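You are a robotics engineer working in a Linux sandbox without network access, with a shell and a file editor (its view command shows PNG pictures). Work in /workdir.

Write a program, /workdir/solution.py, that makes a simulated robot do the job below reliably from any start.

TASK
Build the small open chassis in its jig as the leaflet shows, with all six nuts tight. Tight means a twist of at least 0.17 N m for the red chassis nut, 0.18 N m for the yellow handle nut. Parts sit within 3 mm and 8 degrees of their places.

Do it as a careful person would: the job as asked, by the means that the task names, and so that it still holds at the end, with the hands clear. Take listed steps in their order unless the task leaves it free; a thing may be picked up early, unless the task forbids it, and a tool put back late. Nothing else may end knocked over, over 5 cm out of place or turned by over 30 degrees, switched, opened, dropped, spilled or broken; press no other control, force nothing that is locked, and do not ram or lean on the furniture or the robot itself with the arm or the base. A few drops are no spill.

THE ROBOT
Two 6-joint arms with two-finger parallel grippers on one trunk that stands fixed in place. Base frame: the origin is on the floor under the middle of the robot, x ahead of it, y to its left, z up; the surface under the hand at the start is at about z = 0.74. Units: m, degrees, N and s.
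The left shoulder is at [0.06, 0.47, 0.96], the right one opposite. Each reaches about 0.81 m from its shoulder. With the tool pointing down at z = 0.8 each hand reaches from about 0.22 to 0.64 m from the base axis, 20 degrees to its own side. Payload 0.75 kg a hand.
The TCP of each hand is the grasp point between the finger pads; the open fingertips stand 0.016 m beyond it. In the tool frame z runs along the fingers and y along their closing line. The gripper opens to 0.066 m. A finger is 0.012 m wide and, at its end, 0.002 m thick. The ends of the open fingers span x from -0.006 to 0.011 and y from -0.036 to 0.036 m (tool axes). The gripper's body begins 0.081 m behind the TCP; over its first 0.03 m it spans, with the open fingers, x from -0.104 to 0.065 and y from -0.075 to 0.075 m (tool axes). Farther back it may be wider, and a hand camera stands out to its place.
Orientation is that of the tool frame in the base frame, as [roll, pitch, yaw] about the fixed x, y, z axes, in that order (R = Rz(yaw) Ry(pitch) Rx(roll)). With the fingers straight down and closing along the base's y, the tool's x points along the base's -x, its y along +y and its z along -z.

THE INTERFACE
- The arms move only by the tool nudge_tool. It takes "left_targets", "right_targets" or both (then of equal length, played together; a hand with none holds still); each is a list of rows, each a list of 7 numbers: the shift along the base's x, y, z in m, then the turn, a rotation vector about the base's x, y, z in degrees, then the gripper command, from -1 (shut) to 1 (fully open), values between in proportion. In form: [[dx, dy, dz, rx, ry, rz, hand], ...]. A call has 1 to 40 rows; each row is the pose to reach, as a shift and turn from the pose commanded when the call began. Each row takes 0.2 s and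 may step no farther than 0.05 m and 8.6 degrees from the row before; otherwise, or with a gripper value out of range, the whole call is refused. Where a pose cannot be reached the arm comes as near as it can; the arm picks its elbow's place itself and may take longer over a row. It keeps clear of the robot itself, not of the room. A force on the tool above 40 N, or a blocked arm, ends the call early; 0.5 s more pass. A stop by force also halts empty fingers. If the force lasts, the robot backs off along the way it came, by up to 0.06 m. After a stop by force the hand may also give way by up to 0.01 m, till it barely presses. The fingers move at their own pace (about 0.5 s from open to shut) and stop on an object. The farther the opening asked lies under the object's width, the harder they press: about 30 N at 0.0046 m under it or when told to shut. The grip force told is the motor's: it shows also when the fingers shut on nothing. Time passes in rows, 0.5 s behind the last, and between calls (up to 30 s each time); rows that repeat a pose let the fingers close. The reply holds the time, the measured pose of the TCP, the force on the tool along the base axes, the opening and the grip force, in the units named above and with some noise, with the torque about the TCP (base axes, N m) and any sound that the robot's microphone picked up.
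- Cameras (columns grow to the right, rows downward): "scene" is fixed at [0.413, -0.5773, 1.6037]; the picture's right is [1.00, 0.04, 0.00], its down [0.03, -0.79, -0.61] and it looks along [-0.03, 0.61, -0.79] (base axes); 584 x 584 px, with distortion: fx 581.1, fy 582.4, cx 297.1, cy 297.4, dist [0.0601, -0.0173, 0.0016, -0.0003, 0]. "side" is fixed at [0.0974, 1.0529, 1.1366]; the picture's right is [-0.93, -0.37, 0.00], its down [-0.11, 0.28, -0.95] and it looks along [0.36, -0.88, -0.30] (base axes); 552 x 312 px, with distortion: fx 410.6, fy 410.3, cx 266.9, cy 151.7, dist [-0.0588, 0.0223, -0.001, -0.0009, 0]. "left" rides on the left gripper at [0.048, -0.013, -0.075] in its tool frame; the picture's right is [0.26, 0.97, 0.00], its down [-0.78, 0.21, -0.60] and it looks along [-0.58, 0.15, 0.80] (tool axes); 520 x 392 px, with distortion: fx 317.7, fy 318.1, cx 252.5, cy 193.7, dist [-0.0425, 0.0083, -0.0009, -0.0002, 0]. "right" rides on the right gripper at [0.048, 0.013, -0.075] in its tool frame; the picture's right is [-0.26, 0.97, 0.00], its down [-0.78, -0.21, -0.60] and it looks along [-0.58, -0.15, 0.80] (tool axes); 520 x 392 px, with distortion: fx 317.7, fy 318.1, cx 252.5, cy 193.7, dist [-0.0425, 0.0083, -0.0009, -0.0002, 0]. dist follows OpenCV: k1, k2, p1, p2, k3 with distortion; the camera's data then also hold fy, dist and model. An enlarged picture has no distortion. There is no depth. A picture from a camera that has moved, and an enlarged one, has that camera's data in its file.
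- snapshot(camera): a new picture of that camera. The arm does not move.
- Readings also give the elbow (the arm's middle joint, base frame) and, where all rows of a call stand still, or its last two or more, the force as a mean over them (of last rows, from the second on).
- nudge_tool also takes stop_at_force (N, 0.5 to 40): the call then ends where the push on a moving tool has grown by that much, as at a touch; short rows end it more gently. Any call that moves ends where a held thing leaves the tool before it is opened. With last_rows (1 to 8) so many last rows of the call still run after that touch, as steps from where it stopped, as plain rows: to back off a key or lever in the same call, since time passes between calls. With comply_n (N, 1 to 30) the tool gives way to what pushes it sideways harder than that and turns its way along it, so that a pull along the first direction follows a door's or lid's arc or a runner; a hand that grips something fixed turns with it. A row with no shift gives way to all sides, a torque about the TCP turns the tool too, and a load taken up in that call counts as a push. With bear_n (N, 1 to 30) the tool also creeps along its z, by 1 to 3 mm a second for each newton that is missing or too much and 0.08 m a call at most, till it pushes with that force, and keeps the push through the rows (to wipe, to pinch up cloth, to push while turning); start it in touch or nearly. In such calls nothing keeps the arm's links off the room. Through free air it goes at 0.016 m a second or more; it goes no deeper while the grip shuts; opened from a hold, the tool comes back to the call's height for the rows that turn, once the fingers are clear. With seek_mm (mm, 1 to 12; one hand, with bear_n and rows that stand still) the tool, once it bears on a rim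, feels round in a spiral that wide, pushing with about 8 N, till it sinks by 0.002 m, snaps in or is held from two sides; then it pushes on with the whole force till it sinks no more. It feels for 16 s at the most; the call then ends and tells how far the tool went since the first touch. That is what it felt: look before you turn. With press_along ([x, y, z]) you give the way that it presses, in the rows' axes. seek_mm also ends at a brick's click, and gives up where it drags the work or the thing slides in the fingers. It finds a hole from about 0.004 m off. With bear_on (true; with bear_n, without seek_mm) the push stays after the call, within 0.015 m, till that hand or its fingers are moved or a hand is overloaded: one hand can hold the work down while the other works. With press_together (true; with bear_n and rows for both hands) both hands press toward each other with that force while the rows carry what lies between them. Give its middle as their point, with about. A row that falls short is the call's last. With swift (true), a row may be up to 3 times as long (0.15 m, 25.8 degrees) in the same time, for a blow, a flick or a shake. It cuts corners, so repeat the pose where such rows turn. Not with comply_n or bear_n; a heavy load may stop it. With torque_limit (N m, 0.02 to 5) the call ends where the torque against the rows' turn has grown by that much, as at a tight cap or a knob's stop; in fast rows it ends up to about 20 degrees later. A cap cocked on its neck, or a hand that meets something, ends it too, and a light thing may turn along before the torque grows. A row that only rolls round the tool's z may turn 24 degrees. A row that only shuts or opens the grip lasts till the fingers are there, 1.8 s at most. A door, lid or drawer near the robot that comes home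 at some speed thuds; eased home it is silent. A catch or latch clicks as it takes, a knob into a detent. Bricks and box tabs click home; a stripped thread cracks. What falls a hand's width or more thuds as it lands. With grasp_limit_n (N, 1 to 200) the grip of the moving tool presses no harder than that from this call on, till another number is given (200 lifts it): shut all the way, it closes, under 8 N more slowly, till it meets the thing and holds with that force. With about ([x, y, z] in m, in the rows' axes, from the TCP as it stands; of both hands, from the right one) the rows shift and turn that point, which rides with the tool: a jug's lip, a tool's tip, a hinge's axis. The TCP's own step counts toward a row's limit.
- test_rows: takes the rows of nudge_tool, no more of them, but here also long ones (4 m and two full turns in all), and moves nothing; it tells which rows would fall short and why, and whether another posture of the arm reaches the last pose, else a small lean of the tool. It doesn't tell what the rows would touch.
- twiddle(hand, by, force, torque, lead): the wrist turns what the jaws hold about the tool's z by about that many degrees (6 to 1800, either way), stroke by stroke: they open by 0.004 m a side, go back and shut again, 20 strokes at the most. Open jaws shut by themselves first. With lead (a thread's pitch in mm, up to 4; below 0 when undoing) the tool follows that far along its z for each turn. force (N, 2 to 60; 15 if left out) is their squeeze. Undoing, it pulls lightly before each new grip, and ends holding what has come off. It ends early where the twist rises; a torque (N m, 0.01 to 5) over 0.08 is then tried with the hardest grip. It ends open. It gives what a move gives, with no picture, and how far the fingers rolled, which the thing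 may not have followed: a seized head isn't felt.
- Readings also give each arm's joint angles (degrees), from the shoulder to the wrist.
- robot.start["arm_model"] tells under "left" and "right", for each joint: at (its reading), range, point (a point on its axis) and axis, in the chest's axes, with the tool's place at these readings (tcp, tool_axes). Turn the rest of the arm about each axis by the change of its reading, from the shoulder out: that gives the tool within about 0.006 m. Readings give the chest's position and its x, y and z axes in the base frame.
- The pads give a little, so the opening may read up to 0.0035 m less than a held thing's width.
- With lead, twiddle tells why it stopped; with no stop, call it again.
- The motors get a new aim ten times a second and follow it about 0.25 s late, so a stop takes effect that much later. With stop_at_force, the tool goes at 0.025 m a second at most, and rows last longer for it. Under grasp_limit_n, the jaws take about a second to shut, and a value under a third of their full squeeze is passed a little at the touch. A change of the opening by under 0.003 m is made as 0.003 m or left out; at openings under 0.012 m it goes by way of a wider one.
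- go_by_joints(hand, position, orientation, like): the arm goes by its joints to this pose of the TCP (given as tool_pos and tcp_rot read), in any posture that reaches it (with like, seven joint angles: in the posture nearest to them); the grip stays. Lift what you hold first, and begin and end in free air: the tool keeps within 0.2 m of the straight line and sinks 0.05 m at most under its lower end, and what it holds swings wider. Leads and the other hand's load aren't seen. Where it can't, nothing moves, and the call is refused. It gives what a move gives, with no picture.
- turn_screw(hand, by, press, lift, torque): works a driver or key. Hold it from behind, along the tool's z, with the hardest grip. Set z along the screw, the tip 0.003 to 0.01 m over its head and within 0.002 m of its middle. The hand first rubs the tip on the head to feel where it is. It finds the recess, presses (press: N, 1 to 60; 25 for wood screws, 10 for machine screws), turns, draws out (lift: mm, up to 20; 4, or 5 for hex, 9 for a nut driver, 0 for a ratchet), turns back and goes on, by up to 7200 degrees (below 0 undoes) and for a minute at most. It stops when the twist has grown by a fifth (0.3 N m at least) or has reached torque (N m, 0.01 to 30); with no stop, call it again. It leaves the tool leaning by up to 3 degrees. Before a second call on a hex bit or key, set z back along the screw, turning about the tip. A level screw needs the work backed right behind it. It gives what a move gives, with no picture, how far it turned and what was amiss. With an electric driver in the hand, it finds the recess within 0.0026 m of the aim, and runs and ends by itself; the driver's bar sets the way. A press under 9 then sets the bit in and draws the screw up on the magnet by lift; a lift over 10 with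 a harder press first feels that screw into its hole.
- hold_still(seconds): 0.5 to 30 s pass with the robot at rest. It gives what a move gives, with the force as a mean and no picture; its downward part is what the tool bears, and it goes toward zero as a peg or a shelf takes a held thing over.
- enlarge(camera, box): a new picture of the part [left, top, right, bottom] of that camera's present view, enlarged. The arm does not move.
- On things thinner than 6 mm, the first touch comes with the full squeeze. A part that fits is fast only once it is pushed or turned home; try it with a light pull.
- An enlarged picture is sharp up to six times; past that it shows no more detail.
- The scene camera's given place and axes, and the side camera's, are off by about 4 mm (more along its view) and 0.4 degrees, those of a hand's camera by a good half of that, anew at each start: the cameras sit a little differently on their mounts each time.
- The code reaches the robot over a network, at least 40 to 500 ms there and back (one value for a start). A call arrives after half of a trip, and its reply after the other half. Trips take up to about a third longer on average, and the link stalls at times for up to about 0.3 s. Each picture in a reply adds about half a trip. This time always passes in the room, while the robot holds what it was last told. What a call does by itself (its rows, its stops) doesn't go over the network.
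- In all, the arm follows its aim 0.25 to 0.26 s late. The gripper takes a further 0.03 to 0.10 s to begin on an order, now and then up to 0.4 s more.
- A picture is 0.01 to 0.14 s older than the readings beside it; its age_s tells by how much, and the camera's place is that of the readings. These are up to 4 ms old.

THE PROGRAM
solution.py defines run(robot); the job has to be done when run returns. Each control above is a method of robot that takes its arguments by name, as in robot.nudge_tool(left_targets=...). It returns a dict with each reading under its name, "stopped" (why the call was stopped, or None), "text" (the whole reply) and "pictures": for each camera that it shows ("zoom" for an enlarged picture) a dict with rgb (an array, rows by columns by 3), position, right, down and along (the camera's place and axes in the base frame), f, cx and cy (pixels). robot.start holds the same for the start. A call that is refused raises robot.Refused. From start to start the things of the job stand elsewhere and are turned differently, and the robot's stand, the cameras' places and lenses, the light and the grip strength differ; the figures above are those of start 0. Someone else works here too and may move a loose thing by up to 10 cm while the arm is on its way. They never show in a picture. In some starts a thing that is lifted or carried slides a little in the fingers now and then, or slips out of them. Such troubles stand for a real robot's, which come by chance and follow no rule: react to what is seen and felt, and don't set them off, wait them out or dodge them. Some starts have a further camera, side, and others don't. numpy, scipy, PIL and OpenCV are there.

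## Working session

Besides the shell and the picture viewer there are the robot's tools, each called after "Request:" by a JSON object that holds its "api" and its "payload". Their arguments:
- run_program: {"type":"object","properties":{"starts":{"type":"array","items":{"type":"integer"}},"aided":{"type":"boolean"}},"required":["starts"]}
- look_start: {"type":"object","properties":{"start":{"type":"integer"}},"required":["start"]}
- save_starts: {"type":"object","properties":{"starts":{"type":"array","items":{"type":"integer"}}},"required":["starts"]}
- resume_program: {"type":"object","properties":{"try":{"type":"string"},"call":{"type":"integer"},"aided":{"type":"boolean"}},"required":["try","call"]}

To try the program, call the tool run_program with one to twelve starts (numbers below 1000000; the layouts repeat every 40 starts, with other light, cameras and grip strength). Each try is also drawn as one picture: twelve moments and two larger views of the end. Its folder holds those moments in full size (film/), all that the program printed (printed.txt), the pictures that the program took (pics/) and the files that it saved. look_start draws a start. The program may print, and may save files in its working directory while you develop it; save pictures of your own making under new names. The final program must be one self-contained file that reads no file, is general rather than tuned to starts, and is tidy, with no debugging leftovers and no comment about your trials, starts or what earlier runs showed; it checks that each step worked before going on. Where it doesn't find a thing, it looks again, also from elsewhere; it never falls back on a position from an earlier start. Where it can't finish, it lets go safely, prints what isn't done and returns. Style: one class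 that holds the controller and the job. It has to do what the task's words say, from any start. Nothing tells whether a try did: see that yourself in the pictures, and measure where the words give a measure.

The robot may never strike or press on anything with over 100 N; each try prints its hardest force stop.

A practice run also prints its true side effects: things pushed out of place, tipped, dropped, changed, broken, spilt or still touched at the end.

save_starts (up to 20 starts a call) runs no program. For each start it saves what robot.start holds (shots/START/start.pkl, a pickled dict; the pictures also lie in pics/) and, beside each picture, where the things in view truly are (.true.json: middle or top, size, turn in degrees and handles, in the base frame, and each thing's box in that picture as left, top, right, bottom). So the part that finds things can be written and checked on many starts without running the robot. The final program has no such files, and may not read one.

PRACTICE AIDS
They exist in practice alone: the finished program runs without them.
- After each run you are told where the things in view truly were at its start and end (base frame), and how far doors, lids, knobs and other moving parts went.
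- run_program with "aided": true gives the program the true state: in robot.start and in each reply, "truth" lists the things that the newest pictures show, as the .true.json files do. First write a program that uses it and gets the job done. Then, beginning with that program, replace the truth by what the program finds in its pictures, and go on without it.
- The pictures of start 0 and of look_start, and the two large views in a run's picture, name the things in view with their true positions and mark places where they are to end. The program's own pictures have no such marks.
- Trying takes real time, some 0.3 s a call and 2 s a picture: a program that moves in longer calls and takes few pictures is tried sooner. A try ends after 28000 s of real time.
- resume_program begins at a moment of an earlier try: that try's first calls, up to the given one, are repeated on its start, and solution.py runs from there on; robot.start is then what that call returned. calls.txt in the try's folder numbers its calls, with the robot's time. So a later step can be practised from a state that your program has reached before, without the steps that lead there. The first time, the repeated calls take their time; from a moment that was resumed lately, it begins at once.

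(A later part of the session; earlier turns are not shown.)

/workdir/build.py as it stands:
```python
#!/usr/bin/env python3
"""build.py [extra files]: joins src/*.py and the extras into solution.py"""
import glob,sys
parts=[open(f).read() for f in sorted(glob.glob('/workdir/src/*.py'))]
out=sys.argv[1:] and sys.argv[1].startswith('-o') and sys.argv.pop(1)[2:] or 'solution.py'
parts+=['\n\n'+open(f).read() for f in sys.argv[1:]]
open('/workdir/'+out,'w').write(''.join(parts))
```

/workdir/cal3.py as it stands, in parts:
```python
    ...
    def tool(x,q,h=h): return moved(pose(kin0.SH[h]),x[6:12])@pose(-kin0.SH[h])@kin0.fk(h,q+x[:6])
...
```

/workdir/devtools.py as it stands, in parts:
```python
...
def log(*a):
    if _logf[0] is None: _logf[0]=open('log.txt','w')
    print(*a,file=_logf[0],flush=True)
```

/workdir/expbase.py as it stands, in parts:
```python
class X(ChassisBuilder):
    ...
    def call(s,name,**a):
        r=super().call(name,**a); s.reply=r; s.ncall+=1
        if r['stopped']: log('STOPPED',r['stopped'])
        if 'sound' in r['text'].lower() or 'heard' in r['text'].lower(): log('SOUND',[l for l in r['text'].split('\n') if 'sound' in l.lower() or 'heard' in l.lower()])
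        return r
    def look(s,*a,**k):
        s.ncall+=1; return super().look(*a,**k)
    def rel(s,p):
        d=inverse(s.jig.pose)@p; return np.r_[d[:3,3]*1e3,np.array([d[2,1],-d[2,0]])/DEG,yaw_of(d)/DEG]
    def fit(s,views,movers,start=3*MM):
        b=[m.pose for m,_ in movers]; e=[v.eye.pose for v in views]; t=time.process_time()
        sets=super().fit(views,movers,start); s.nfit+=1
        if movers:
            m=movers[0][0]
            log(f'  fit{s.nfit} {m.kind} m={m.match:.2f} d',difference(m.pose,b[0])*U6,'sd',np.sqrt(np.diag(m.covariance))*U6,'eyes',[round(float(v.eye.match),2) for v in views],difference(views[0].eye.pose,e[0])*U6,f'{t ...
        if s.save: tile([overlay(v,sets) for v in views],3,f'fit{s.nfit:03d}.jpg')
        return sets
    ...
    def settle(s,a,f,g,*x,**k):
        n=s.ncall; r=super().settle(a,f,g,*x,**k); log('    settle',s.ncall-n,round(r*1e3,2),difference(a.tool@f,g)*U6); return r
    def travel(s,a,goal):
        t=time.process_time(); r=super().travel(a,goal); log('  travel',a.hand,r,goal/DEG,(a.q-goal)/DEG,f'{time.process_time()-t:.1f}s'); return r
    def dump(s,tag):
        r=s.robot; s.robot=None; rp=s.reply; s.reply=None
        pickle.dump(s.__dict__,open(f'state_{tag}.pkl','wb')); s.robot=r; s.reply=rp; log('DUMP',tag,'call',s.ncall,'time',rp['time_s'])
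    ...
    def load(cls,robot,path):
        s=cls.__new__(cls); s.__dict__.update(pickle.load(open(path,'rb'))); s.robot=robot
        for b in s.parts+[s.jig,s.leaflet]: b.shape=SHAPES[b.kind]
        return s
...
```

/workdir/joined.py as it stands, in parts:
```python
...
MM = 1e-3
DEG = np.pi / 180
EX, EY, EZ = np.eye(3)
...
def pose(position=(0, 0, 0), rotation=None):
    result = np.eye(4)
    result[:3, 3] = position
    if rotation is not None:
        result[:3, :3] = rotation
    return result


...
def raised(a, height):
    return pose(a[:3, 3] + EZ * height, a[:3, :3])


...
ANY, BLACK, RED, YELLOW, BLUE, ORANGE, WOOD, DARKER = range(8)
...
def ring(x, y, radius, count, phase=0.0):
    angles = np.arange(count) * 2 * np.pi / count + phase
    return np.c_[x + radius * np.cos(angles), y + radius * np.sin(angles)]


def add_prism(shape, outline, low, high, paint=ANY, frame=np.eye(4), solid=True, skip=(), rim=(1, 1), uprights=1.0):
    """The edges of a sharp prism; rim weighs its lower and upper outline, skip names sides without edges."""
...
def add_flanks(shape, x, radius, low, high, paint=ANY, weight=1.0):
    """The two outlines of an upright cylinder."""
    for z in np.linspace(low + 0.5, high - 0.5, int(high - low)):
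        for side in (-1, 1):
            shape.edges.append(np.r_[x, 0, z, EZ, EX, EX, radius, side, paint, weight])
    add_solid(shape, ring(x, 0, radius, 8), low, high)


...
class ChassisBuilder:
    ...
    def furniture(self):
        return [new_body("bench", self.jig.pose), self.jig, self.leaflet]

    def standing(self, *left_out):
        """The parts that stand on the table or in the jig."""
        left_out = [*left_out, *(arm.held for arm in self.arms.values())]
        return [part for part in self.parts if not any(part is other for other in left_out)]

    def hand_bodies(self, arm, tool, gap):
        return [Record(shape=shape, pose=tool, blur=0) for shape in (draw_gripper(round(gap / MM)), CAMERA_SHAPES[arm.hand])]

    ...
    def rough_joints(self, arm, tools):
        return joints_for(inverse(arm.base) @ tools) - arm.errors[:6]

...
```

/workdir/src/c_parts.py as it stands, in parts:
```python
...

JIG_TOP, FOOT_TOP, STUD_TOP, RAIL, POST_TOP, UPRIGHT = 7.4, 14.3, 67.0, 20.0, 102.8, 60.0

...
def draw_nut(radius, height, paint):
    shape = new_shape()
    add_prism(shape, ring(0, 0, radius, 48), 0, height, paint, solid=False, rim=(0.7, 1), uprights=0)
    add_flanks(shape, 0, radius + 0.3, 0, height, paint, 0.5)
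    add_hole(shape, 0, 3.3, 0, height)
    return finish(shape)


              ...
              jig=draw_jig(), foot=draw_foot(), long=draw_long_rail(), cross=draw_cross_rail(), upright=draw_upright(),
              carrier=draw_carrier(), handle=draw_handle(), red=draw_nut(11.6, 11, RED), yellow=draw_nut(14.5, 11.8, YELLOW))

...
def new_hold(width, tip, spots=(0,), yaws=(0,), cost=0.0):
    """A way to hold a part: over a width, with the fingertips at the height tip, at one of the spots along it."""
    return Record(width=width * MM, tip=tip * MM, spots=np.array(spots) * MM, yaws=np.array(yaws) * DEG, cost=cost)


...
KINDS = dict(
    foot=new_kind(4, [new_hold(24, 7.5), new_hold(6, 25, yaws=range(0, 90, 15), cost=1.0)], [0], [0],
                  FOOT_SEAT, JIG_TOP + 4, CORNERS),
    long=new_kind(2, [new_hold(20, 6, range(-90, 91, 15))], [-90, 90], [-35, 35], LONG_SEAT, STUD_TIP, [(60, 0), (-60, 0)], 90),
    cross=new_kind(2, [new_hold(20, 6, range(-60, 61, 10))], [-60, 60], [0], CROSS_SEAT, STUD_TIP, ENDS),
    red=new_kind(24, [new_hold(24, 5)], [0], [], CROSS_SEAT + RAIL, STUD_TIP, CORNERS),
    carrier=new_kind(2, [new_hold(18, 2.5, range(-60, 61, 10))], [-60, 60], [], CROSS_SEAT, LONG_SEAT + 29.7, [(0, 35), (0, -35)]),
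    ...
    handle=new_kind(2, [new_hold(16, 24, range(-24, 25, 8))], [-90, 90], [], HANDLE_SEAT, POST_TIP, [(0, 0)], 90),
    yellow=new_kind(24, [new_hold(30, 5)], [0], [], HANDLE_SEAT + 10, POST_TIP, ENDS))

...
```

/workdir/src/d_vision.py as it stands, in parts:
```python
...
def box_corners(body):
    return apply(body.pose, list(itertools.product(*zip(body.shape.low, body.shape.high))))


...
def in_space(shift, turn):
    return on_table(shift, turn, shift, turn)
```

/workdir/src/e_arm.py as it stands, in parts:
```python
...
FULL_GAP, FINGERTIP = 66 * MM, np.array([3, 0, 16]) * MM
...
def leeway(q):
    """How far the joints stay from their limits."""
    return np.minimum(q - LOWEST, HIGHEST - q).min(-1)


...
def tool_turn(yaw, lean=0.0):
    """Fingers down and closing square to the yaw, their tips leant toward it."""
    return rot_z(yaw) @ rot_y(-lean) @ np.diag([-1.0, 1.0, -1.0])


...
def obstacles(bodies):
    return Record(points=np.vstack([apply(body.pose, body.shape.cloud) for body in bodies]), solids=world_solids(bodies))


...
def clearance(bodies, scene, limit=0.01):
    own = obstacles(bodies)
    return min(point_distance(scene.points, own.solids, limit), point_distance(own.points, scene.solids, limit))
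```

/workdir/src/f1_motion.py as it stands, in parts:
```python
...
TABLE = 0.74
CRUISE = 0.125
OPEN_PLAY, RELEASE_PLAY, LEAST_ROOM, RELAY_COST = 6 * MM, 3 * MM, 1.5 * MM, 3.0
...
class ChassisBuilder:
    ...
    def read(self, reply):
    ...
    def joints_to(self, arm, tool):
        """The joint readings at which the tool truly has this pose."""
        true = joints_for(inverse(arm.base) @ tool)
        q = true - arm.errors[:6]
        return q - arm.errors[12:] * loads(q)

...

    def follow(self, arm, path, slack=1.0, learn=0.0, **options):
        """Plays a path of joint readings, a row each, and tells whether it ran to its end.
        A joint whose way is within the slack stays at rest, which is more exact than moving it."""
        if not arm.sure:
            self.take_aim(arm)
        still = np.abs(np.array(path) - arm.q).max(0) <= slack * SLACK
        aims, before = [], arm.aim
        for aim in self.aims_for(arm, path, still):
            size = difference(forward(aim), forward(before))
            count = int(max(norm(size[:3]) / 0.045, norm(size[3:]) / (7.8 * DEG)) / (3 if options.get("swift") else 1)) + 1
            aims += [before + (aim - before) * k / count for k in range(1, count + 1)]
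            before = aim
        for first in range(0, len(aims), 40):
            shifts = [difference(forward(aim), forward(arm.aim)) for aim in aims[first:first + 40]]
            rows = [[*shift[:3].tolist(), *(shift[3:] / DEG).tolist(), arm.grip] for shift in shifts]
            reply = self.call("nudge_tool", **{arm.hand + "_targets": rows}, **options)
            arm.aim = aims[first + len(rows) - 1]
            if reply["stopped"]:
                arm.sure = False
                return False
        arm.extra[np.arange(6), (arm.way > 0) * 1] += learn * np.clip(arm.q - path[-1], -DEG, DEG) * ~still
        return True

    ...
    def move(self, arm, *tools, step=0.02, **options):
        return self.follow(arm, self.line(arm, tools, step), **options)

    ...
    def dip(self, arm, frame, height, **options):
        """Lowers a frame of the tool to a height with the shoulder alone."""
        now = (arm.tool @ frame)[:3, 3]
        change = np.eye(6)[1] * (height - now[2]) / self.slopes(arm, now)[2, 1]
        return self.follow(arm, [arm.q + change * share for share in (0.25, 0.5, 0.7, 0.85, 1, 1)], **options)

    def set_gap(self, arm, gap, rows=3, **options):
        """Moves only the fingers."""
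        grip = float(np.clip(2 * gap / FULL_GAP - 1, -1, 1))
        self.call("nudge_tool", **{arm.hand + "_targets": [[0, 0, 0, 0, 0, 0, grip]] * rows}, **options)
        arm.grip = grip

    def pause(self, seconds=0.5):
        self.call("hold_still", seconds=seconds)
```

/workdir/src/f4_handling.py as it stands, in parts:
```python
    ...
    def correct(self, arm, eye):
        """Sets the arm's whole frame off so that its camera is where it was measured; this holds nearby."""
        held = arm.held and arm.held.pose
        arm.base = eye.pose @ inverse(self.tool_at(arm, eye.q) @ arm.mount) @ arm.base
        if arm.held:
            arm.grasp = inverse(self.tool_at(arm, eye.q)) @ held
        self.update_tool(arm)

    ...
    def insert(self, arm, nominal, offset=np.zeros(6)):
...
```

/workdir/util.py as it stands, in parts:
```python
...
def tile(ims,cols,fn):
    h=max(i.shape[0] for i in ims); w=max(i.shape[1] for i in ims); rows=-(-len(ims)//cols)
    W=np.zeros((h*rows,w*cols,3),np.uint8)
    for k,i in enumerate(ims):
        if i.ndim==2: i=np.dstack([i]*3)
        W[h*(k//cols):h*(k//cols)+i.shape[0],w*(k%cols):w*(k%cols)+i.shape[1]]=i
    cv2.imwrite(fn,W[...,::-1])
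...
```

View /tmp/a.png

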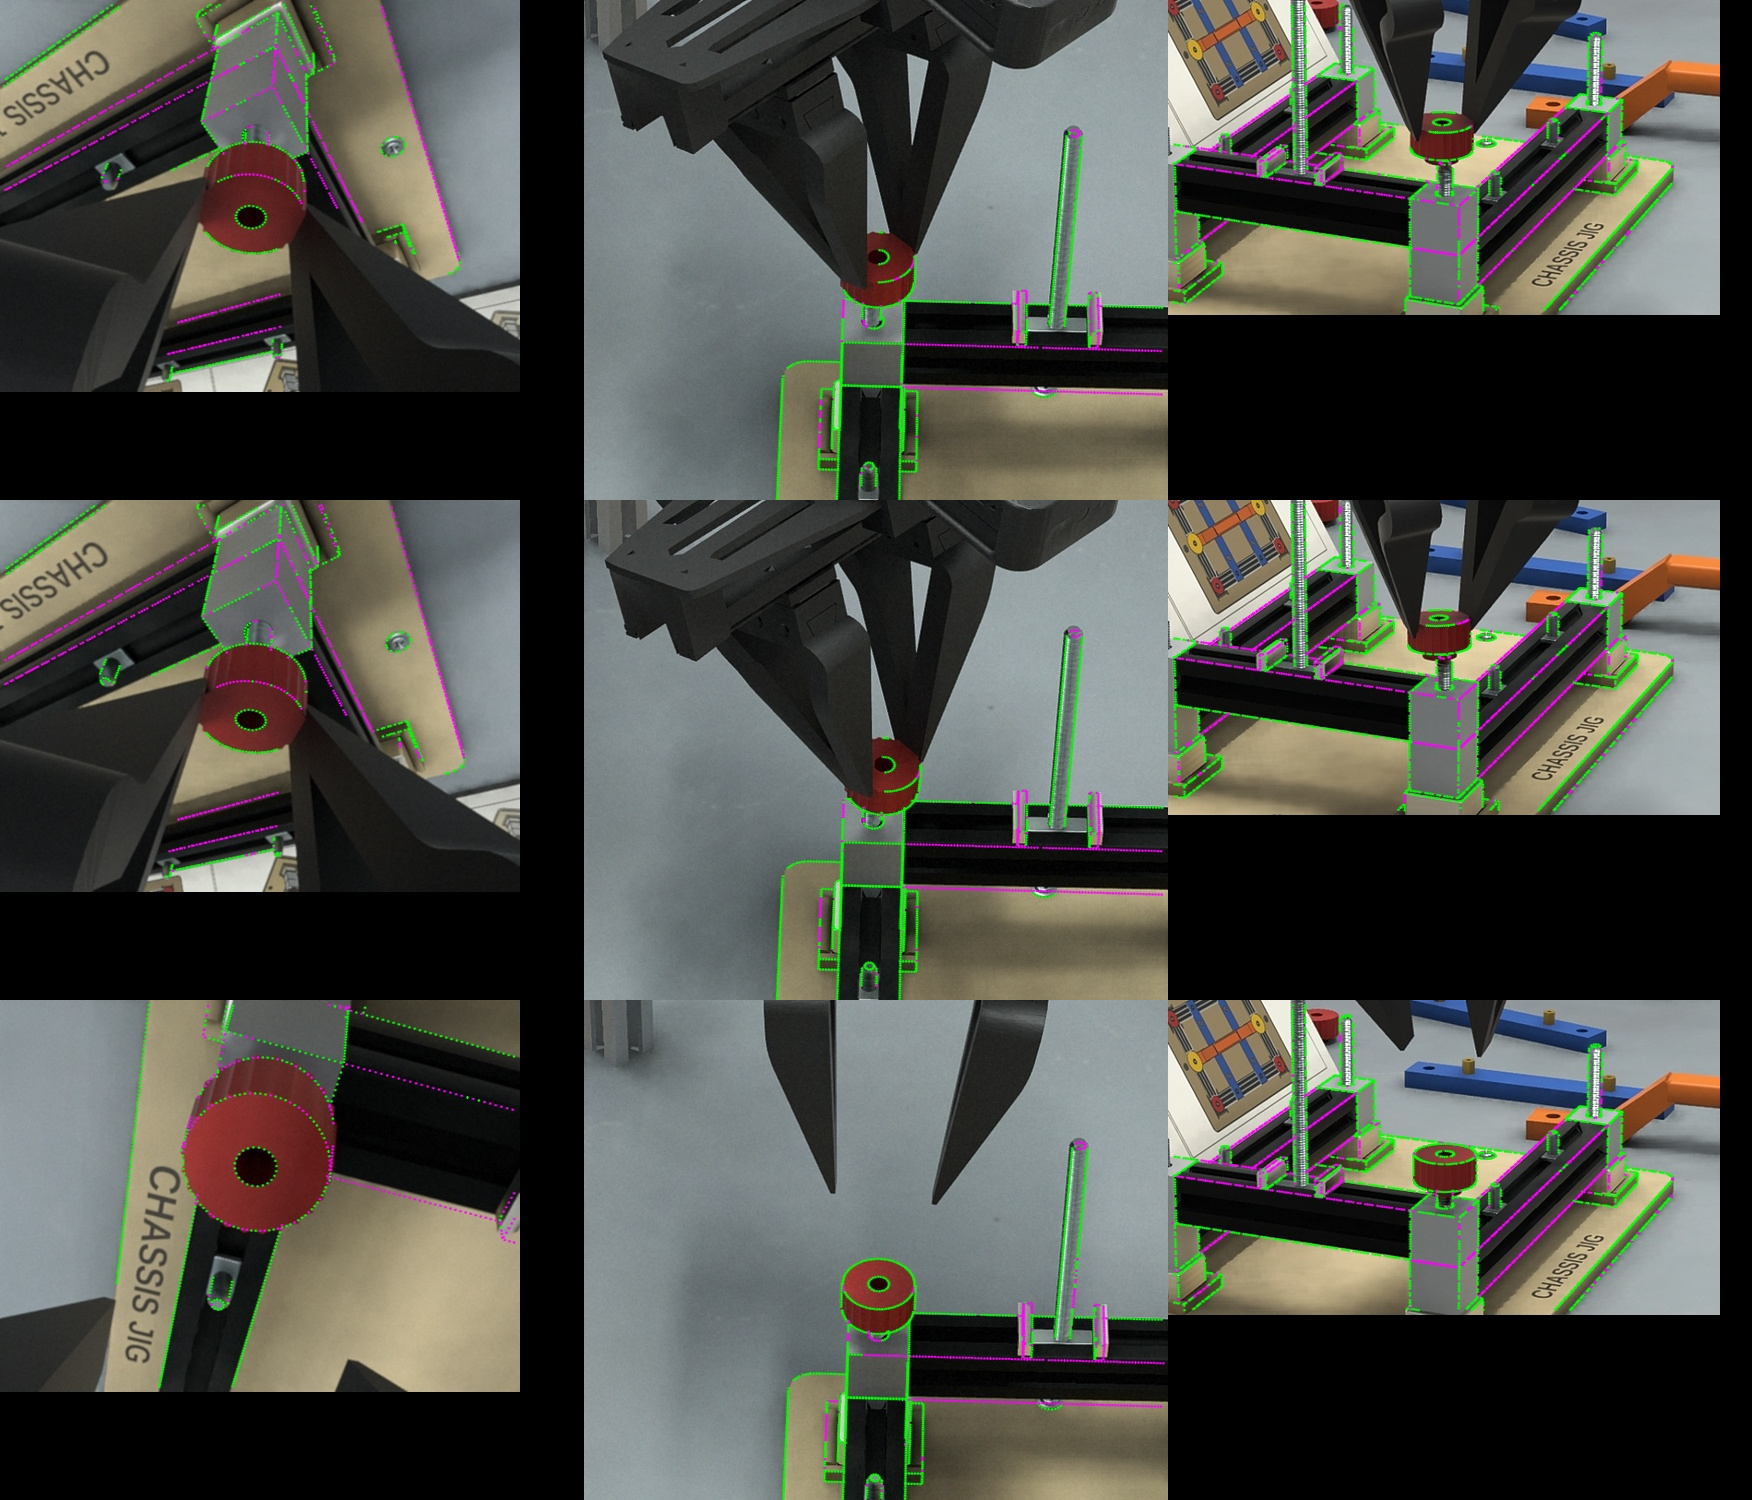

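```bash
cd /workdir && python3 - <<'EOF'
def sub(path, old, new, count=1):
    s=open(path).read(); assert old in s, (path, old); open(path,'w').write(s.replace(old,new,count))
sub('src/c_parts.py','''    add_prism(shape, ring(0, 0, radius, 48), 0, height, paint, solid=False, rim=(0.7, 1), uprights=0)
    add_flanks(shape, 0, radius + 0.3, 0, height, paint, 0.5)
''','''    add_prism(shape, ring(0, 0, radius, 48), COLLAR, height, paint, solid=False, rim=(0.7, 1), uprights=0)
    add_flanks(shape, 0, radius + 0.3, COLLAR, height, paint, 0.5)
    add_flanks(shape, 0, 5, 0, COLLAR, paint, 0.3)
''')
sub('src/c_parts.py','red=draw_nut(11.6, 11, RED), yellow=draw_nut(14.5, 11.8, YELLOW)','red=draw_nut(11.6, 15, RED), yellow=draw_nut(14.5, 15.8, YELLOW)')
sub('src/c_parts.py','UPRIGHT = 7.4, 14.3, 67.0, 20.0, 102.8, 60.0','UPRIGHT, COLLAR = 7.4, 14.3, 67.0, 20.0, 102.8, 60.0, 4.0')
sub('src/c_parts.py','new_hold(24, 5)','new_hold(24, 6)')
sub('src/c_parts.py','new_hold(30, 5)','new_hold(30, 6)')
EOF
cat > exp7.py <<'EOF'
def see(s,a,p,tag):
    views=[s.look(cam,box_corners(p),0.015) for cam in (a.hand,'side')]
    s.fit(views,[(p,in_space(2*MM,2*DEG))],2*MM); log('  SEE',tag,s.rel(p.pose),'tool',s.rel(a.tool@pose(FINGERTIP)),a.force,a.torque,a.gap)
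def run(robot):
    s=X.load(robot,'/workdir/runs/016_start0/state_nutfree.pkl'); s.pause(0.5); a=s.arms['left']
    p=[p for p in s.parts if p.kind=='red' and p.pose[2,3]>0.78][0]; p.pose=raised(p.pose,-4*MM)
    s.look('side',box_corners(p),0.003)
    az=np.arctan2(*(p.pose[:3,3]-a.base[:3,3])[1::-1])
    turn=tool_turn(0); T=pose(p.pose[:3,3]+EZ*5*MM-turn@[0,0,.016],turn)
    s.move(a,raised(T,.03)); s.set_gap(a,.034); s.move(a,raised(T,.005),step=.01); s.settle(a,pose([0,0,.016]),T@pose([0,0,.016]),0,.4*MM); s.dip(a,np.eye(4),T[2,3])
    see(s,a,p,'ready'); s.dump('ready')
    for k in range(4):
        r=s.call('twiddle',hand='left',by=360,force=15,torque=0.22,lead=1.5); log(r['text'][:900] if k==0 else r['text'][:400]); see(s,a,p,f'tw{k}'); log(a.q/DEG)
EOF
python3 build.py devtools.py expbase.py exp7.py
```

```text
(no output)
```

Request:
{"api": "resume_program", "payload": {"try": "016_start0", "call": 379}}

```text
start 0: the program ran to its end; ended at 834 s after 24 calls; force stops 0; side effects: fr nut0 is still touched; fr cross0 is still touched; picture: runs/017_start0/film.png
truly, at the start (base frame, m): chassis foot middle [0.298, 0.329, 0.773], turned -86.0 degrees; chassis foot middle [0.303, 0.027, 0.773], turned 134.0 degrees; chassis foot middle [0.352, 0.258, 0.773], turned -58.0 degrees; chassis foot middle [0.533, -0.024, 0.773], turned -162.0 degrees; long black rail middle [0.429, 0.329, 0.755], turned 1.0 degrees; black cross rail middle [0.496, 0.438, 0.791], turned 13.0 degrees; silver upright middle [0.319, 0.455, 0.77], turned -45.0 degrees; blue board carrier middle [0.495, -0.078, 0.748], turned 0.0 degrees; long black rail middle [0.461, 0.377, 0.755], turned 2.0 degrees; black cross rail middle [0.55, 0.542,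 0.791], turned -21.0 degrees; silver upright middle [0.625, 0.405, 0.77], turned 64.0 degrees; blue board carrier middle [0.561, -0.189, 0.748], turned -16.0 degrees; orange carrying handle middle [0.379, -0.033, 0.758], turned 5.0 degrees; red chassis nut middle [0.315, -0.109, 0.747], turned -87.0 degrees; red chassis nut middle [0.641, -0.127, 0.747], turned 156.0 degrees; red chassis nut middle [0.386, -0.107, 0.747], turned 89.0 degrees
truly, at the end (base frame, m): chassis foot middle [0.42, 0.24, 0.781], turned -89.0 degrees; chassis foot middle [0.54, 0.238, 0.782], turned 180.0 degrees; chassis foot middle [0.54, 0.059, 0.782], turned -90.0 degrees; chassis foot middle [0.42, 0.06, 0.781], turned -90.0 degrees; long black rail middle [0.42, 0.15, 0.778], turned -90.0 degrees; black cross rail middle [0.479, 0.238, 0.835], turned -2.0 degrees; silver upright middle [0.319, 0.455, 0.77], turned -45.0 degrees; blue board carrier middle [0.495, -0.078, 0.748], turned 0.0 degrees; long black rail middle [0.541, 0.149, 0.778], turned -90.0 degrees; black cross rail middle [0.55, 0.542, 0.791], turned -21.0 degrees; silver upright middle [0.625, 0.405, 0.77], turned 64.0 degrees; blue board carrier middle [0.561, -0.189, 0.748], turned -16.0 degrees; orange carrying handle middle [0.379, -0.033, 0.758], turned 5.0 degrees; red chassis nut middle [0.42, 0.24, 0.816], turned 69.0 degrees; red chassis nut middle [0.641, -0.127, 0.747], turned 156.0 degrees; red chassis nut middle [0.386, -0.107, 0.747], turned 89.0 degrees
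```

```bash
cd /workdir/runs/017* && cat log.txt | cut -c1-500 | sed 's/  */ /g'; ls . pics; tail -22 calls.txt
```

```text
 settle 4 0.5 [ 1.24 -1.1 5.95 0.02 -0.13 -0.3 ]
 fit59 red m=0.57 d [ 0.27 -0.38 -0.13 -0.3 0.05 0.54] sd [0.14 0.18 0.12 0.57 0.44 1.64] eyes [0.61, 0.57] [ 0.31 -0.19 -0.03 0.29 0.01 0.08] 0.3s
 SEE ready [ -59.97 89.31 68.64 -0.01 -0.18 -107.83] tool [-64. 89.8 74.05 0.48 -0.56 179.39] [-6.5 4.9 1.4] [-0.06 -0.1 -0.05] 0.0342
DUMP ready call 391 time 613.1
time_s: 690.6
left_tool_pos: [0.4203, 0.2358, 0.8053]
left_tcp_rot: [179.1, -0.3, -2.8]
left_force: [2.7, -1.4, 1.8]
left_mean force: [3.55, -2.04, 2.7]
left_wrist_torque: [0.24, 0.2, -0.07]
left_finger_gap: 0.0661
left_finger_force: 0.1
left_joint angles: [32.7, 28.4, 0.0, 100.9, 0.8, 49.9, -150.6]
left_elbow: [0.224, 0.3641, 1.195]
right_tool_pos: [0.1644, -0.6529, 1.0433]
right_tcp_rot: [180.0, 10.4, 119.8]
right_force: [4.0, -4.2, 2.7]
right_mean force: [3.85, -5.12, 2.28]
right_wrist_torque: [-0.27, -0.07, 0.0]
right_finger_gap: 0.03
right_finger_force: 0.0
right_joint angles: [-60.4, -35.4, 0.0, 125.3, 0.0, 79.8, -0.2]
right_elbow: [-0.0019, -0.361, 1.239]
chest position: [-0.0001, 0.0002, 0.9601]
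chest axes: [[1.0, 0.0, 0.0], [0.0, 1.0, 0.0], [0.0, 0.0, 1.0]]
fingers rolled: 232.0
strokes: 4
 fit60 red m=0.61 d [ 0.31 -0.1 -0.55 -0.12 0.13 -0.1 ] sd [0.14 0.19 0.11 0.51 0.4 1.67] eyes [0.59, 0.58] [ 1.03 -0.02 0.26 0.24 0.14 -0.48] 0.3s
 SEE tw0 [ -59.66 89.2 68.09 -0.1 -0.33 -107.93] tool [-56.26 87.9 47.55 -0.64 0.62 -0.06] [ 2.7 -1.4 1.8] [ 0.24 0.2 -0.07] 0.0661
[-32.77 28.36 100.91 -0.87 50.06 150.6 ]
STOPPED the arm has no room for the strokes
time_s: 724.2
left_tool_pos: [0.4221, 0.238, 0.8058]
left_tcp_rot: [179.1, -0.5, -14.8]
left_force: [-3.3, 2.0, 1.0]
left_wrist_torque: [-0.19, -0.27, 0.36]
left_finger_gap: 0.022
left_finger_force: 14.5
left_joint angles: [32.3, 28.4, 0.0, 100.9, 0.8, 49.9, -163.1]
left_elbow: [0.225, 0.366, 1.1949]
right_tool_pos: [0.1643, -0.6529, 1.0433]
right_tcp_rot: [180.0, 10.4, 119.8]
right_force: [3.1, -
 fit61 red m=0.57 d [ 0.74 1.71 0.16 -1.46 0.87 -0.27] sd [0.16 0.2 0.12 0.54 0.46 1.81] eyes [0.53, 0.52] [ 1.07 0.71 0.68 0.06 -0.09 -0.11] 0.3s
 SEE tw1 [ -58.91 90.91 68.24 -0.49 -1.98 -108.19] tool [-54.07 90.14 47.92 -0.45 0.77 -11.81] [-3.3 2. 1. ] [-0.19 -0.27 0.36] 0.022
[-32.26 28.37 100.79 -0.94 50.18 162.9 ]
time_s: 801.5
left_tool_pos: [0.4274, 0.2366, 0.8134]
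left_tcp_rot: [-179.8, -0.8, -9.4]
left_force: [5.2, -3.3, -0.1]
left_mean force: [4.21, -2.36, -0.4]
left_wrist_torque: [-0.03, 0.11, 0.08]
left_finger_gap: 0.0661
left_finger_force: 0.2
left_joint angles: [32.7, 28.4, 0.0, 99.1, -0.6, 51.8, -156.4]
left_elbow: [0.2241, 0.365, 1.1961]
right_tool_pos: [0.1643, -0.6528, 1.0432]
right_tcp_rot: [1
 fit62 red m=0.66 d [-0.83 -1.57 -0.22 1.49 -0.8 0.66] sd [0.12 0.17 0.07 0.31 0.34 1.69] eyes [0.61, 0.6] [ 0.63 0.37 0.22 0.36 -0.04 0.25] 0.2s
 SEE tw2 [ -59.75 89.34 68.02 -0.17 -0.33 -107.54] tool [-48.81 88.72 55.64 -1.62 0.27 -6.59] [ 5.2 -3.3 -0.1] [-0.03 0.11 0.08] 0.0661
[-32.66 28.3 99.06 0.54 52.07 156.38]
STOPPED the arm has no room for the strokes
time_s: 832.6
left_tool_pos: [0.4305, 0.237, 0.8133]
left_tcp_rot: [179.9, -1.4, -16.4]
left_force: [1.5, -0.5, 0.6]
left_wrist_torque: [-0.1, -0.1, 0.35]
left_finger_gap: 0.0224
left_finger_force: 13.0
left_joint angles: [32.3, 28.4, 0.0, 99.2, -0.3, 51.0, -164.0]
left_elbow: [0.2251, 0.3662, 1.196]
right_tool_pos: [0.1643, -0.6528, 1.0432]
right_tcp_rot: [180.0, 10.4, 119.8]
right_force: [-0.8, 
 fit63 red m=0.64 d [ 0.09 0.65 -0.04 -0.21 0.02 0.08] sd [0.19 0.25 0.11 0.48 0.53 1.89] eyes [0.56, 0.56] [ 0.94 0.53 0.45 0.23 -0.01 -0.01] 0.2s
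 SEE tw3 [ -59.66 89.99 67.98 -0.13 -0.53 -107.45] tool [-45.59 88.51 55.25 -1.1 -0.15 -13.65] [ 1.5 -0.5 0.6] [-0.1 -0.1 0.35] 0.0224
[-32.29 28.33 99.1 0.25 51.26 163.97]
.:
calls.txt
film
film.png
fit059.jpg
fit060.jpg
fit061.jpg
fit062.jpg
fit063.jpg
log.txt
pics
printed.txt
solution.py
state_ready.pkl

pics:
422_zoom.json
422_zoom.png
424_zoom.json
424_zoom.png
434_zoom.json
434_zoom.png
435_zoom.json
435_zoom.png
438_zoom.json
438_zoom.png
439_zoom.json
439_zoom.png
441_zoom.json
441_zoom.png
442_zoom.json
442_zoom.png
445_zoom.json
445_zoom.png
446_zoom.json
446_zoom.png
448_zoom.json
448_zoom.png
449_zoom.json
449_zoom.png
382 603.1 s nudge_tool
383 604.6 s nudge_tool
384 606.2 s nudge_tool
385 607.5 s nudge_tool
386 608.7 s nudge_tool
387 609.9 s nudge_tool
388 611.1 s nudge_tool
389 613.1 s nudge_tool
390 613.4 s enlarge
391 613.9 s enlarge
392 690.6 s twiddle
393 690.9 s enlarge
394 691.4 s enlarge
395 724.2 s twiddle
396 724.6 s enlarge
397 725.0 s enlarge
398 801.5 s twiddle
399 801.9 s enlarge
400 802.3 s enlarge
401 832.6 s twiddle
402 832.9 s enlarge
403 833.4 s enlarge
```

```bash
cd /workdir/runs/017_start0 && python3 -c "
import cv2,numpy as np,sys
sys.path.insert(0,'/workdir')
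from util import tile
import glob
fs=sorted(glob.glob('pics/*.png'))
tile([cv2.imread(f)[...,::-1] for f in fs[1:10]],3,'/tmp/a.png')"
```

```text
(no output)
```

View /tmp/a.png

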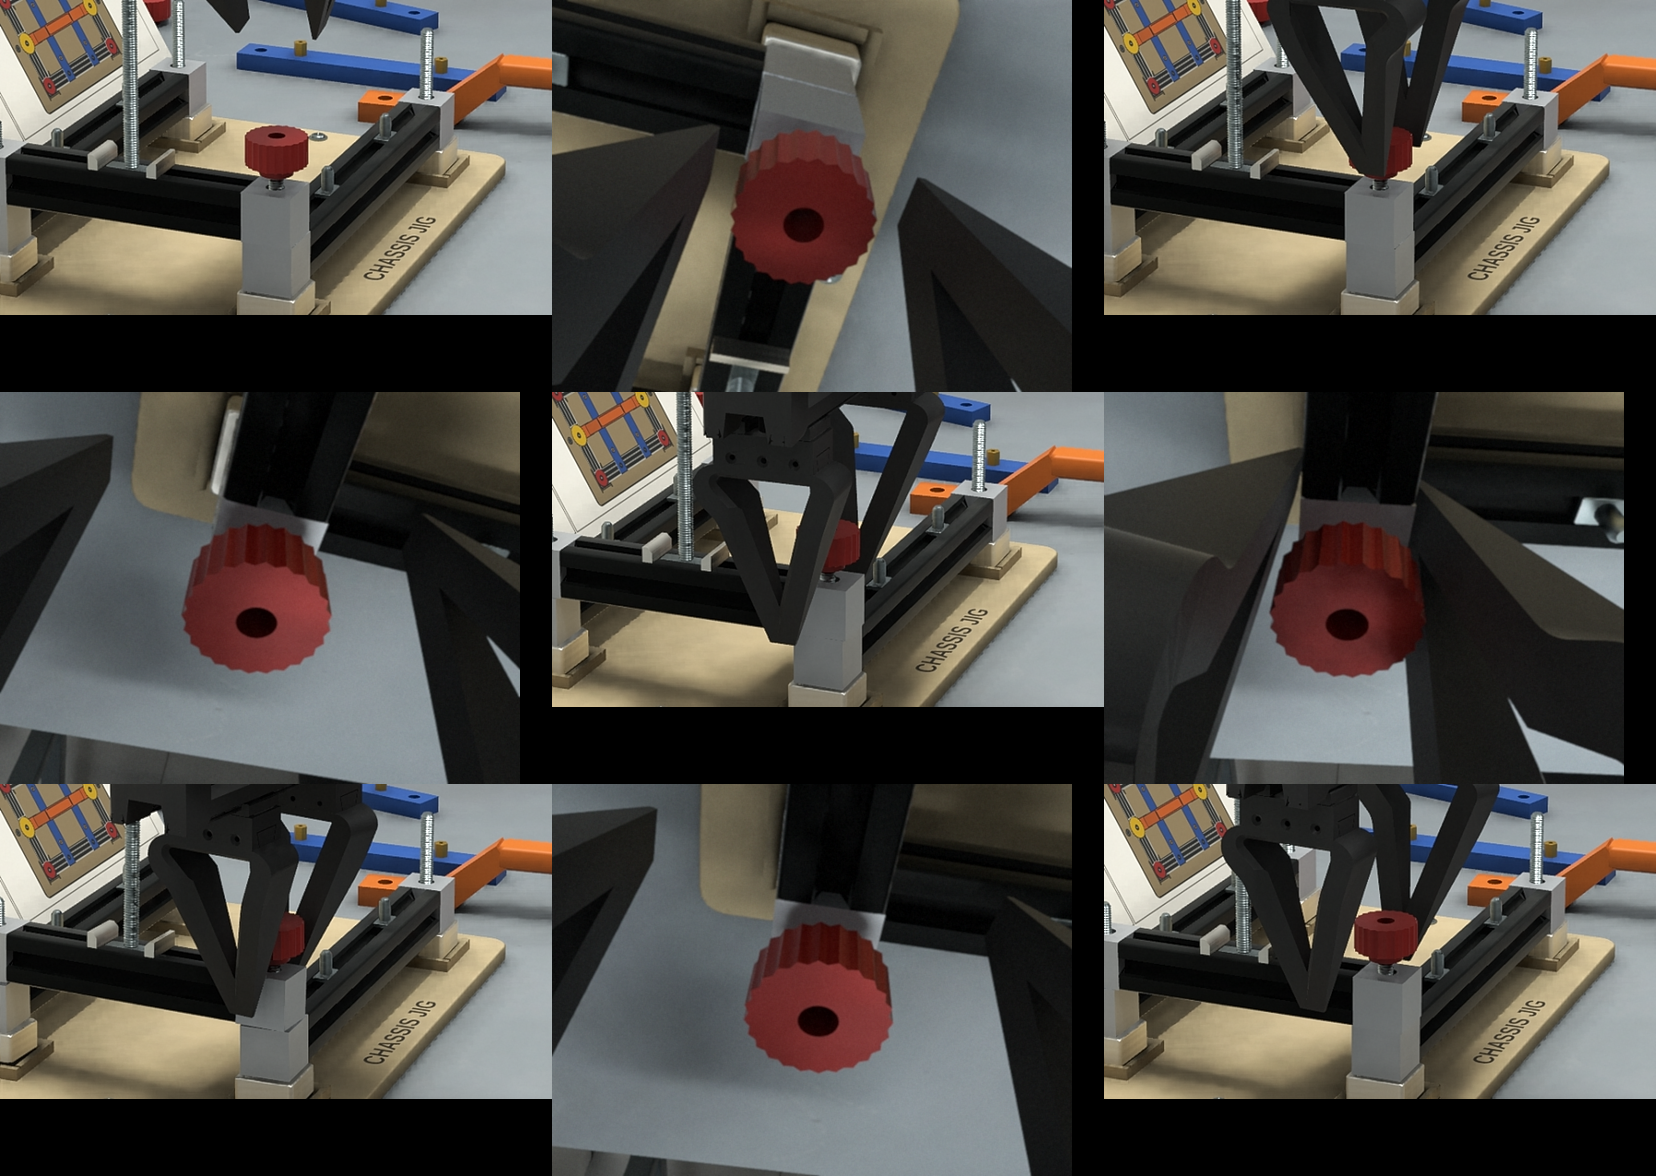

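```bash
cd /workdir && python3 - <<'EOF'
def sub(path, old, new, count=1):
    s=open(path).read(); assert old in s, (path, old); open(path,'w').write(s.replace(old,new,count))
p='src/f1_motion.py'
sub(p,'def follow(self, arm, path, slack=1.0, learn=0.0, **options):','def follow(self, arm, path, gap=None, slack=1.0, learn=0.0, **options):')
sub(p,'''        aims, before = [], arm.aim
''','''        aims, before = [], arm.aim
        if gap is not None:
            aims, arm.grip = [arm.aim], float(np.clip(2 * gap / FULL_GAP - 1, -1, 1))
''')
EOF
cat > src/f5_nuts.py <<'EOF'
    # ------------------------------------------------------------ turning nuts

    @staticmethod
    def stroke_tools(centre, lean, yaws):
        """Tool poses round a nut whose underside is at the centre; an upright tool has its own axis on the stud."""
        pad = FINGERTIP * [min(abs(lean) / (15 * DEG), 1), 1, 1]
        tip = centre + EZ * (NUT_TIP + 5 * MM * abs(np.sin(lean)))
        return np.array([pose(tip - turn @ pad, turn) for turn in (tool_turn(yaw, lean) for yaw in yaws)])

    def best_strokes(self, nut):
        """The hand, the lean and the clockwise run of yaws that give the longest stroke on a nut."""
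        seat = (self.jig.pose @ nut.place)[:3, 3]
        scene = obstacles(self.furniture() + self.standing(nut))
        gap, step = KINDS[nut.kind].holds[0].width + 2 * RELEASE_PLAY, 7.5 * DEG
        yaws, best = -step * np.arange(96), Record(worth=0)
        for arm, lean in itertools.product(self.arms.values(), np.array([0, *range(10, 51, 5)]) * DEG):
            tools = self.stroke_tools(seat, lean, yaws)
            q = self.rough_joints(arm, tools)
            free = [leeway(q[k]) > 3 * DEG and q[k, 2] > 27 * DEG
                    and clearance(self.hand_bodies(arm, tools[k], gap), scene) > 3 * MM for k in range(48)] * 2
            first = 0
            for k in range(96):
                if not free[k] or np.abs(q[k] - q[k - 1]).max() > 3 * step:
                    first = k + (not free[k])
                worth = min(k - first, 48 if lean == 0 else 16) - lean / (25 * DEG)
                if worth > best.worth:
                    best = Record(worth=worth, arm=arm, lean=lean, yaws=yaws[first:k + 1], gap=gap)
        return best

EOF
sed -i 's/^CRUISE = 0.125/CRUISE, NUT_TIP = 0.125, 6 * MM/' src/f1_motion.py
cat > exp7.py <<'EOF'
def see(s,a,p,tag):
    views=[s.look(cam,box_corners(p),0.015) for cam in (a.hand,'side')]
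    s.fit(views,[(p,in_space(2*MM,2*DEG))],2*MM); s.correct(a,views[0].eye); log('  SEE',tag,s.rel(p.pose),'tool',s.rel(a.tool@pose([0,0,.016])),a.gap)
def run(robot):
    s=X.load(robot,'/workdir/runs/016_start0/state_nutfree.pkl'); s.pause(0.5); a=s.arms['left']
    p=[p for p in s.parts if p.kind=='red' and p.pose[2,3]>0.78][0]; p.pose=raised(p.pose,-4*MM); p.place=KINDS['red'].places[2]
    b=s.best_strokes(p); log(b.arm.hand,b.lean/DEG,b.yaws[[0,-1]]/DEG)
    b.yaws=b.yaws[::3]
    T=s.stroke_tools(p.pose[:3,3],b.lean,b.yaws)[0]; f=pose([0,0,.016])
    assert s.travel(a,s.joints_to(a,raised(T,.025))); s.set_gap(a,b.gap+4*MM); see(s,a,p,'above')
    T=s.stroke_tools(p.pose[:3,3],b.lean,b.yaws)[0]
    s.move(a,raised(T,.005),step=.01); s.settle(a,f,T@f,0,.4*MM); s.dip(a,np.eye(4),T[2,3])
    see(s,a,p,'ready'); s.dump('ready')
    c=p.pose[:3,3].copy(); seat=(s.jig.pose@p.place)[2,3]
    for k,F in enumerate([10]*9+[15,20,200,200]):
        path=[s.joints_to(a,t) for t in s.stroke_tools(c,b.lean,b.yaws)]
        if F>10: path=path[:5]
        t0=time.time()
        s.follow(a,path+path[-1:],gap=0,slack=2.5,swift=True,grasp_limit_n=F)
        log(k,F,'t',s.reply['time_s'],'tq',a.torque,'F',a.force,'lag',(a.q-path[-1])/DEG,'aim-q',(a.aim-a.q)[5]/DEG,a.gap,a.squeeze,'tool',s.rel(a.tool@f)[:3])
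        s.follow(a,path[::-1],gap=b.gap,slack=2.5,swift=True); log('   real',time.time()-t0)
        if k%2==0 or k>6: see(s,a,p,k)
        c[2]=max(p.pose[2,3]-.5*MM,seat)
EOF
python3 build.py devtools.py expbase.py exp7.py
```

```text
(no output)
```

Request:
{"api": "resume_program", "payload": {"try": "016_start0", "call": 379}}

```text
start 0: the program crashed; ended at 693 s after 39 calls; force stops 0; side effects: fr nut0 is still touched; picture: runs/018_start0/film.png
truly, at the start (base frame, m): chassis foot middle [0.298, 0.329, 0.773], turned -86.0 degrees; chassis foot middle [0.303, 0.027, 0.773], turned 134.0 degrees; chassis foot middle [0.352, 0.258, 0.773], turned -58.0 degrees; chassis foot middle [0.533, -0.024, 0.773], turned -162.0 degrees; long black rail middle [0.429, 0.329, 0.755], turned 1.0 degrees; black cross rail middle [0.496, 0.438, 0.791], turned 13.0 degrees; silver upright middle [0.319, 0.455, 0.77], turned -45.0 degrees; blue board carrier middle [0.495, -0.078, 0.748], turned 0.0 degrees; long black rail middle [0.461, 0.377, 0.755], turned 2.0 degrees; black cross rail middle [0.55, 0.542, 0.791], turned -21.0 degrees; silver upright middle [0.625, 0.405, 0.77], turned 64.0 degrees; blue board carrier middle [0.561, -0.189, 0.748], turned -16.0 degrees; orange carrying handle middle [0.379, -0.033, 0.758], turned 5.0 degrees; red chassis nut middle [0.315, -0.109, 0.747], turned -87.0 degrees; red chassis nut middle [0.641, -0.127, 0.747], turned 156.0 degrees; red chassis nut middle [0.386, -0.107, 0.747], turned 89.0 degrees
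truly, at the end (base frame, m): chassis foot middle [0.42, 0.24, 0.781], turned -91.0 degrees; chassis foot middle [0.54, 0.24, 0.781], turned 180.0 degrees; chassis foot middle [0.54, 0.06, 0.781], turned -90.0 degrees; chassis foot middle [0.42, 0.06, 0.781], turned -90.0 degrees; long black rail middle [0.421, 0.149, 0.778], turned -90.0 degrees; black cross rail middle [0.481, 0.24, 0.834], turned 0.0 degrees; silver upright middle [0.319, 0.455, 0.77], turned -45.0 degrees; blue board carrier middle [0.495, -0.078, 0.748], turned 0.0 degrees; long black rail middle [0.541, 0.15, 0.778], turned -90.0 degrees; black cross rail middle [0.55, 0.542, 0.791], turned -21.0 degrees; silver upright middle [0.625, 0.405, 0.77], turned 64.0 degrees; blue board carrier middle [0.561, -0.189, 0.748], turned -16.0 degrees; orange carrying handle middle [0.379, -0.033, 0.758], turned 5.0 degrees; red chassis nut middle [0.42, 0.24, 0.81], turned -124.0 degrees; red chassis nut middle [0.641, -0.127, 0.747], turned 156.0 degrees; red chassis nut middle [0.386, -0.107, 0.747], turned 89.0 degrees
Traceback (most recent call last):
  File "solution.py", line 1525, in run
    s.follow(a,path[::-1],gap=b.gap,slack=2.5,swift=True); log('   real',time.time()-t0)
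    ~~~~~~~~^^^^^^^^^^^^^^^^^^^^^^^^^^^^^^^^^^^^^^^^^^^^^
  File "solution.py", line 948, in follow
    reply = self.call("nudge_tool", **{arm.hand + "_targets": rows}, **options)
  File "solution.py", line 1420, in call
    r=super().call(name,**a); s.reply=r; s.ncall+=1
  File "solution.py", line 848, in call
    reply = getattr(self.robot, name)(**arguments)
Refused: row 2 steps farther than a row can; nothing moved
```

```bash
cd /workdir/runs/018* && grep -v fit log.txt | cut -c1-300 | sed 's/  */ /g'
```

```text
left 0.0 [-225. -547.5]
 travel left True [ -32.51 21.88 99.94 -1.1 56.65 -163.77] [-0.05 -0.3 0.34 -0.12 -0.23 0.32] 0.3s
 SEE above [ -60.07 89.84 68.74 -0.1 -0.01 -106.82] tool [-62.1 91.04 100.13 0.14 0.34 -45.72] 0.0342
 settle 4 0.35 [ 1.83 -0.84 6.11 -0.27 -0.34 -0.13]
 SEE ready [ -60.1 89.97 68.77 -0.14 -0.14 -105.64] tool [-59.64 89.58 75.41 0.16 0.14 -45.53] 0.0342
DUMP ready call 393 time 618.2
0 10 t 624.5 tq [ 0.05 -0.01 0.02] F [ 6.6 -3.9 -6.5] lag [ 0.15 0.07 0.13 -0.05 -0.19 -0.23] aim-q 0.4993283615217007 0.0217 7.9 tool [-59.86 90.98 73.73]
 real 12.400948762893677
 SEE 0 [ -60.12 90.28 67.89 -0.15 -0.1 -106.99] tool [-60. 88.17 76.06 0.15 0.06 -45.15] 0.0296
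1 10 t 634.8 tq [-0.03 -0.06 0.05] F [-2.4 0.9 4.7] lag [ 0.21 0.01 -0.06 -0.22 -0.04 -0.27] aim-q 0.5406184900905695 0.0217 8.3 tool [-59.18 90.41 73.57]
 real 11.982538938522339
2 10 t 643.8 tq [-0.06 0.03 0.09] F [-1.2 1. -0.9] lag [ 0.12 0.01 -0.03 0.17 0.14 -0.33] aim-q 0.605815989878669 0.0217 8.6 tool [-59.64 91.33 73.41]
 real 10.40170168876648
 SEE 2 [ -60.27 90.27 66.12 -0.3 -0.42 -107.37] tool [-59.43 91.22 73.73 0.03 0.15 -44.75] 0.0296
3 10 t 654.1 tq [-0.08 -0.24 0.06] F [-2.9 1.7 5.1] lag [-0.06 -0.02 0.01 0.18 0.06 -0.49] aim-q 0.7669939004164256 0.0217 8.5 tool [-60.29 90.22 71.69]
 real 10.833231449127197
4 10 t 663.3 tq [-0.17 0.03 0.11] F [ 1.4 -1. 0.7] lag [ 0.01 -0.01 -0.14 -0.04 -0.03 -0.14] aim-q 0.41343796416205064 0.0217 8.4 tool [-59.19 89.34 72.26]
 real 10.607896566390991
 SEE 4 [ -60.25 90.45 64.36 -0.37 -0.22 -106.85] tool [-62.42 91.24 70.21 0.13 0.32 -45.06] 0.0296
5 10 t 673.5 tq [-0.12 -0.08 0.04] F [-2.2 1.7 1.8] lag [ 0.04 0.24 -0.34 -0.18 0.14 -0.24] aim-q 0.5087485610797734 0.022 9.1 tool [-59.26 89.12 69.53]
 real 11.46519160270691
6 10 t 683.0 tq [ 0.14 0.06 -0.04] F [-2.1 2.2 1.3] lag [ 0.27 0.12 -0.29 -0.17 -0.07 0.18] aim-q 0.0957827926288893 0.0133 2.4 tool [-57.64 90.15 70.23]
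 real 13.598023891448975
 SEE 6 [ -60.09 90.06 62.74 -0.22 -0.47 -107.43] tool [-62. 89.63 70.53 0.16 0.08 -45.23] 0.0304
STOPPED stopped in row 8 (left hand): the held thing left the tool; the commanded pose is now the measured one
7 10 t 691.8 tq [ 0.07 -0.12 0. ] F [-1.2 1. 4.4] lag [ -1.36 0.07 -0.17 -0.89 1.29 -212.74] aim-q 213.00914752750563 0.0141 3.3 tool [-70.4 81.57 68.76]
```

```bash
cd /workdir/runs/018_start0 && python3 -c "
import cv2,numpy as np,sys
sys.path.insert(0,'/workdir')
from util import tile
import glob
fs=sorted(glob.glob('pics/*.png'))
tile([cv2.imread(f)[...,::-1] for f in fs[-6:]],3,'/tmp/a.png')"; ls film; tail -5 calls.txt
```

```text
00_593s.png
01_593s.png
02_625s.png
03_625s.png
04_625s.png
05_658s.png
06_658s.png
07_693s.png
08_693s.png
09_693s.png
10_693s.png
11_693s.png
413 687.5 s nudge_tool
414 687.8 s enlarge
415 688.3 s enlarge
416 691.8 s nudge_tool
417 692.8 s go_by_joints
```

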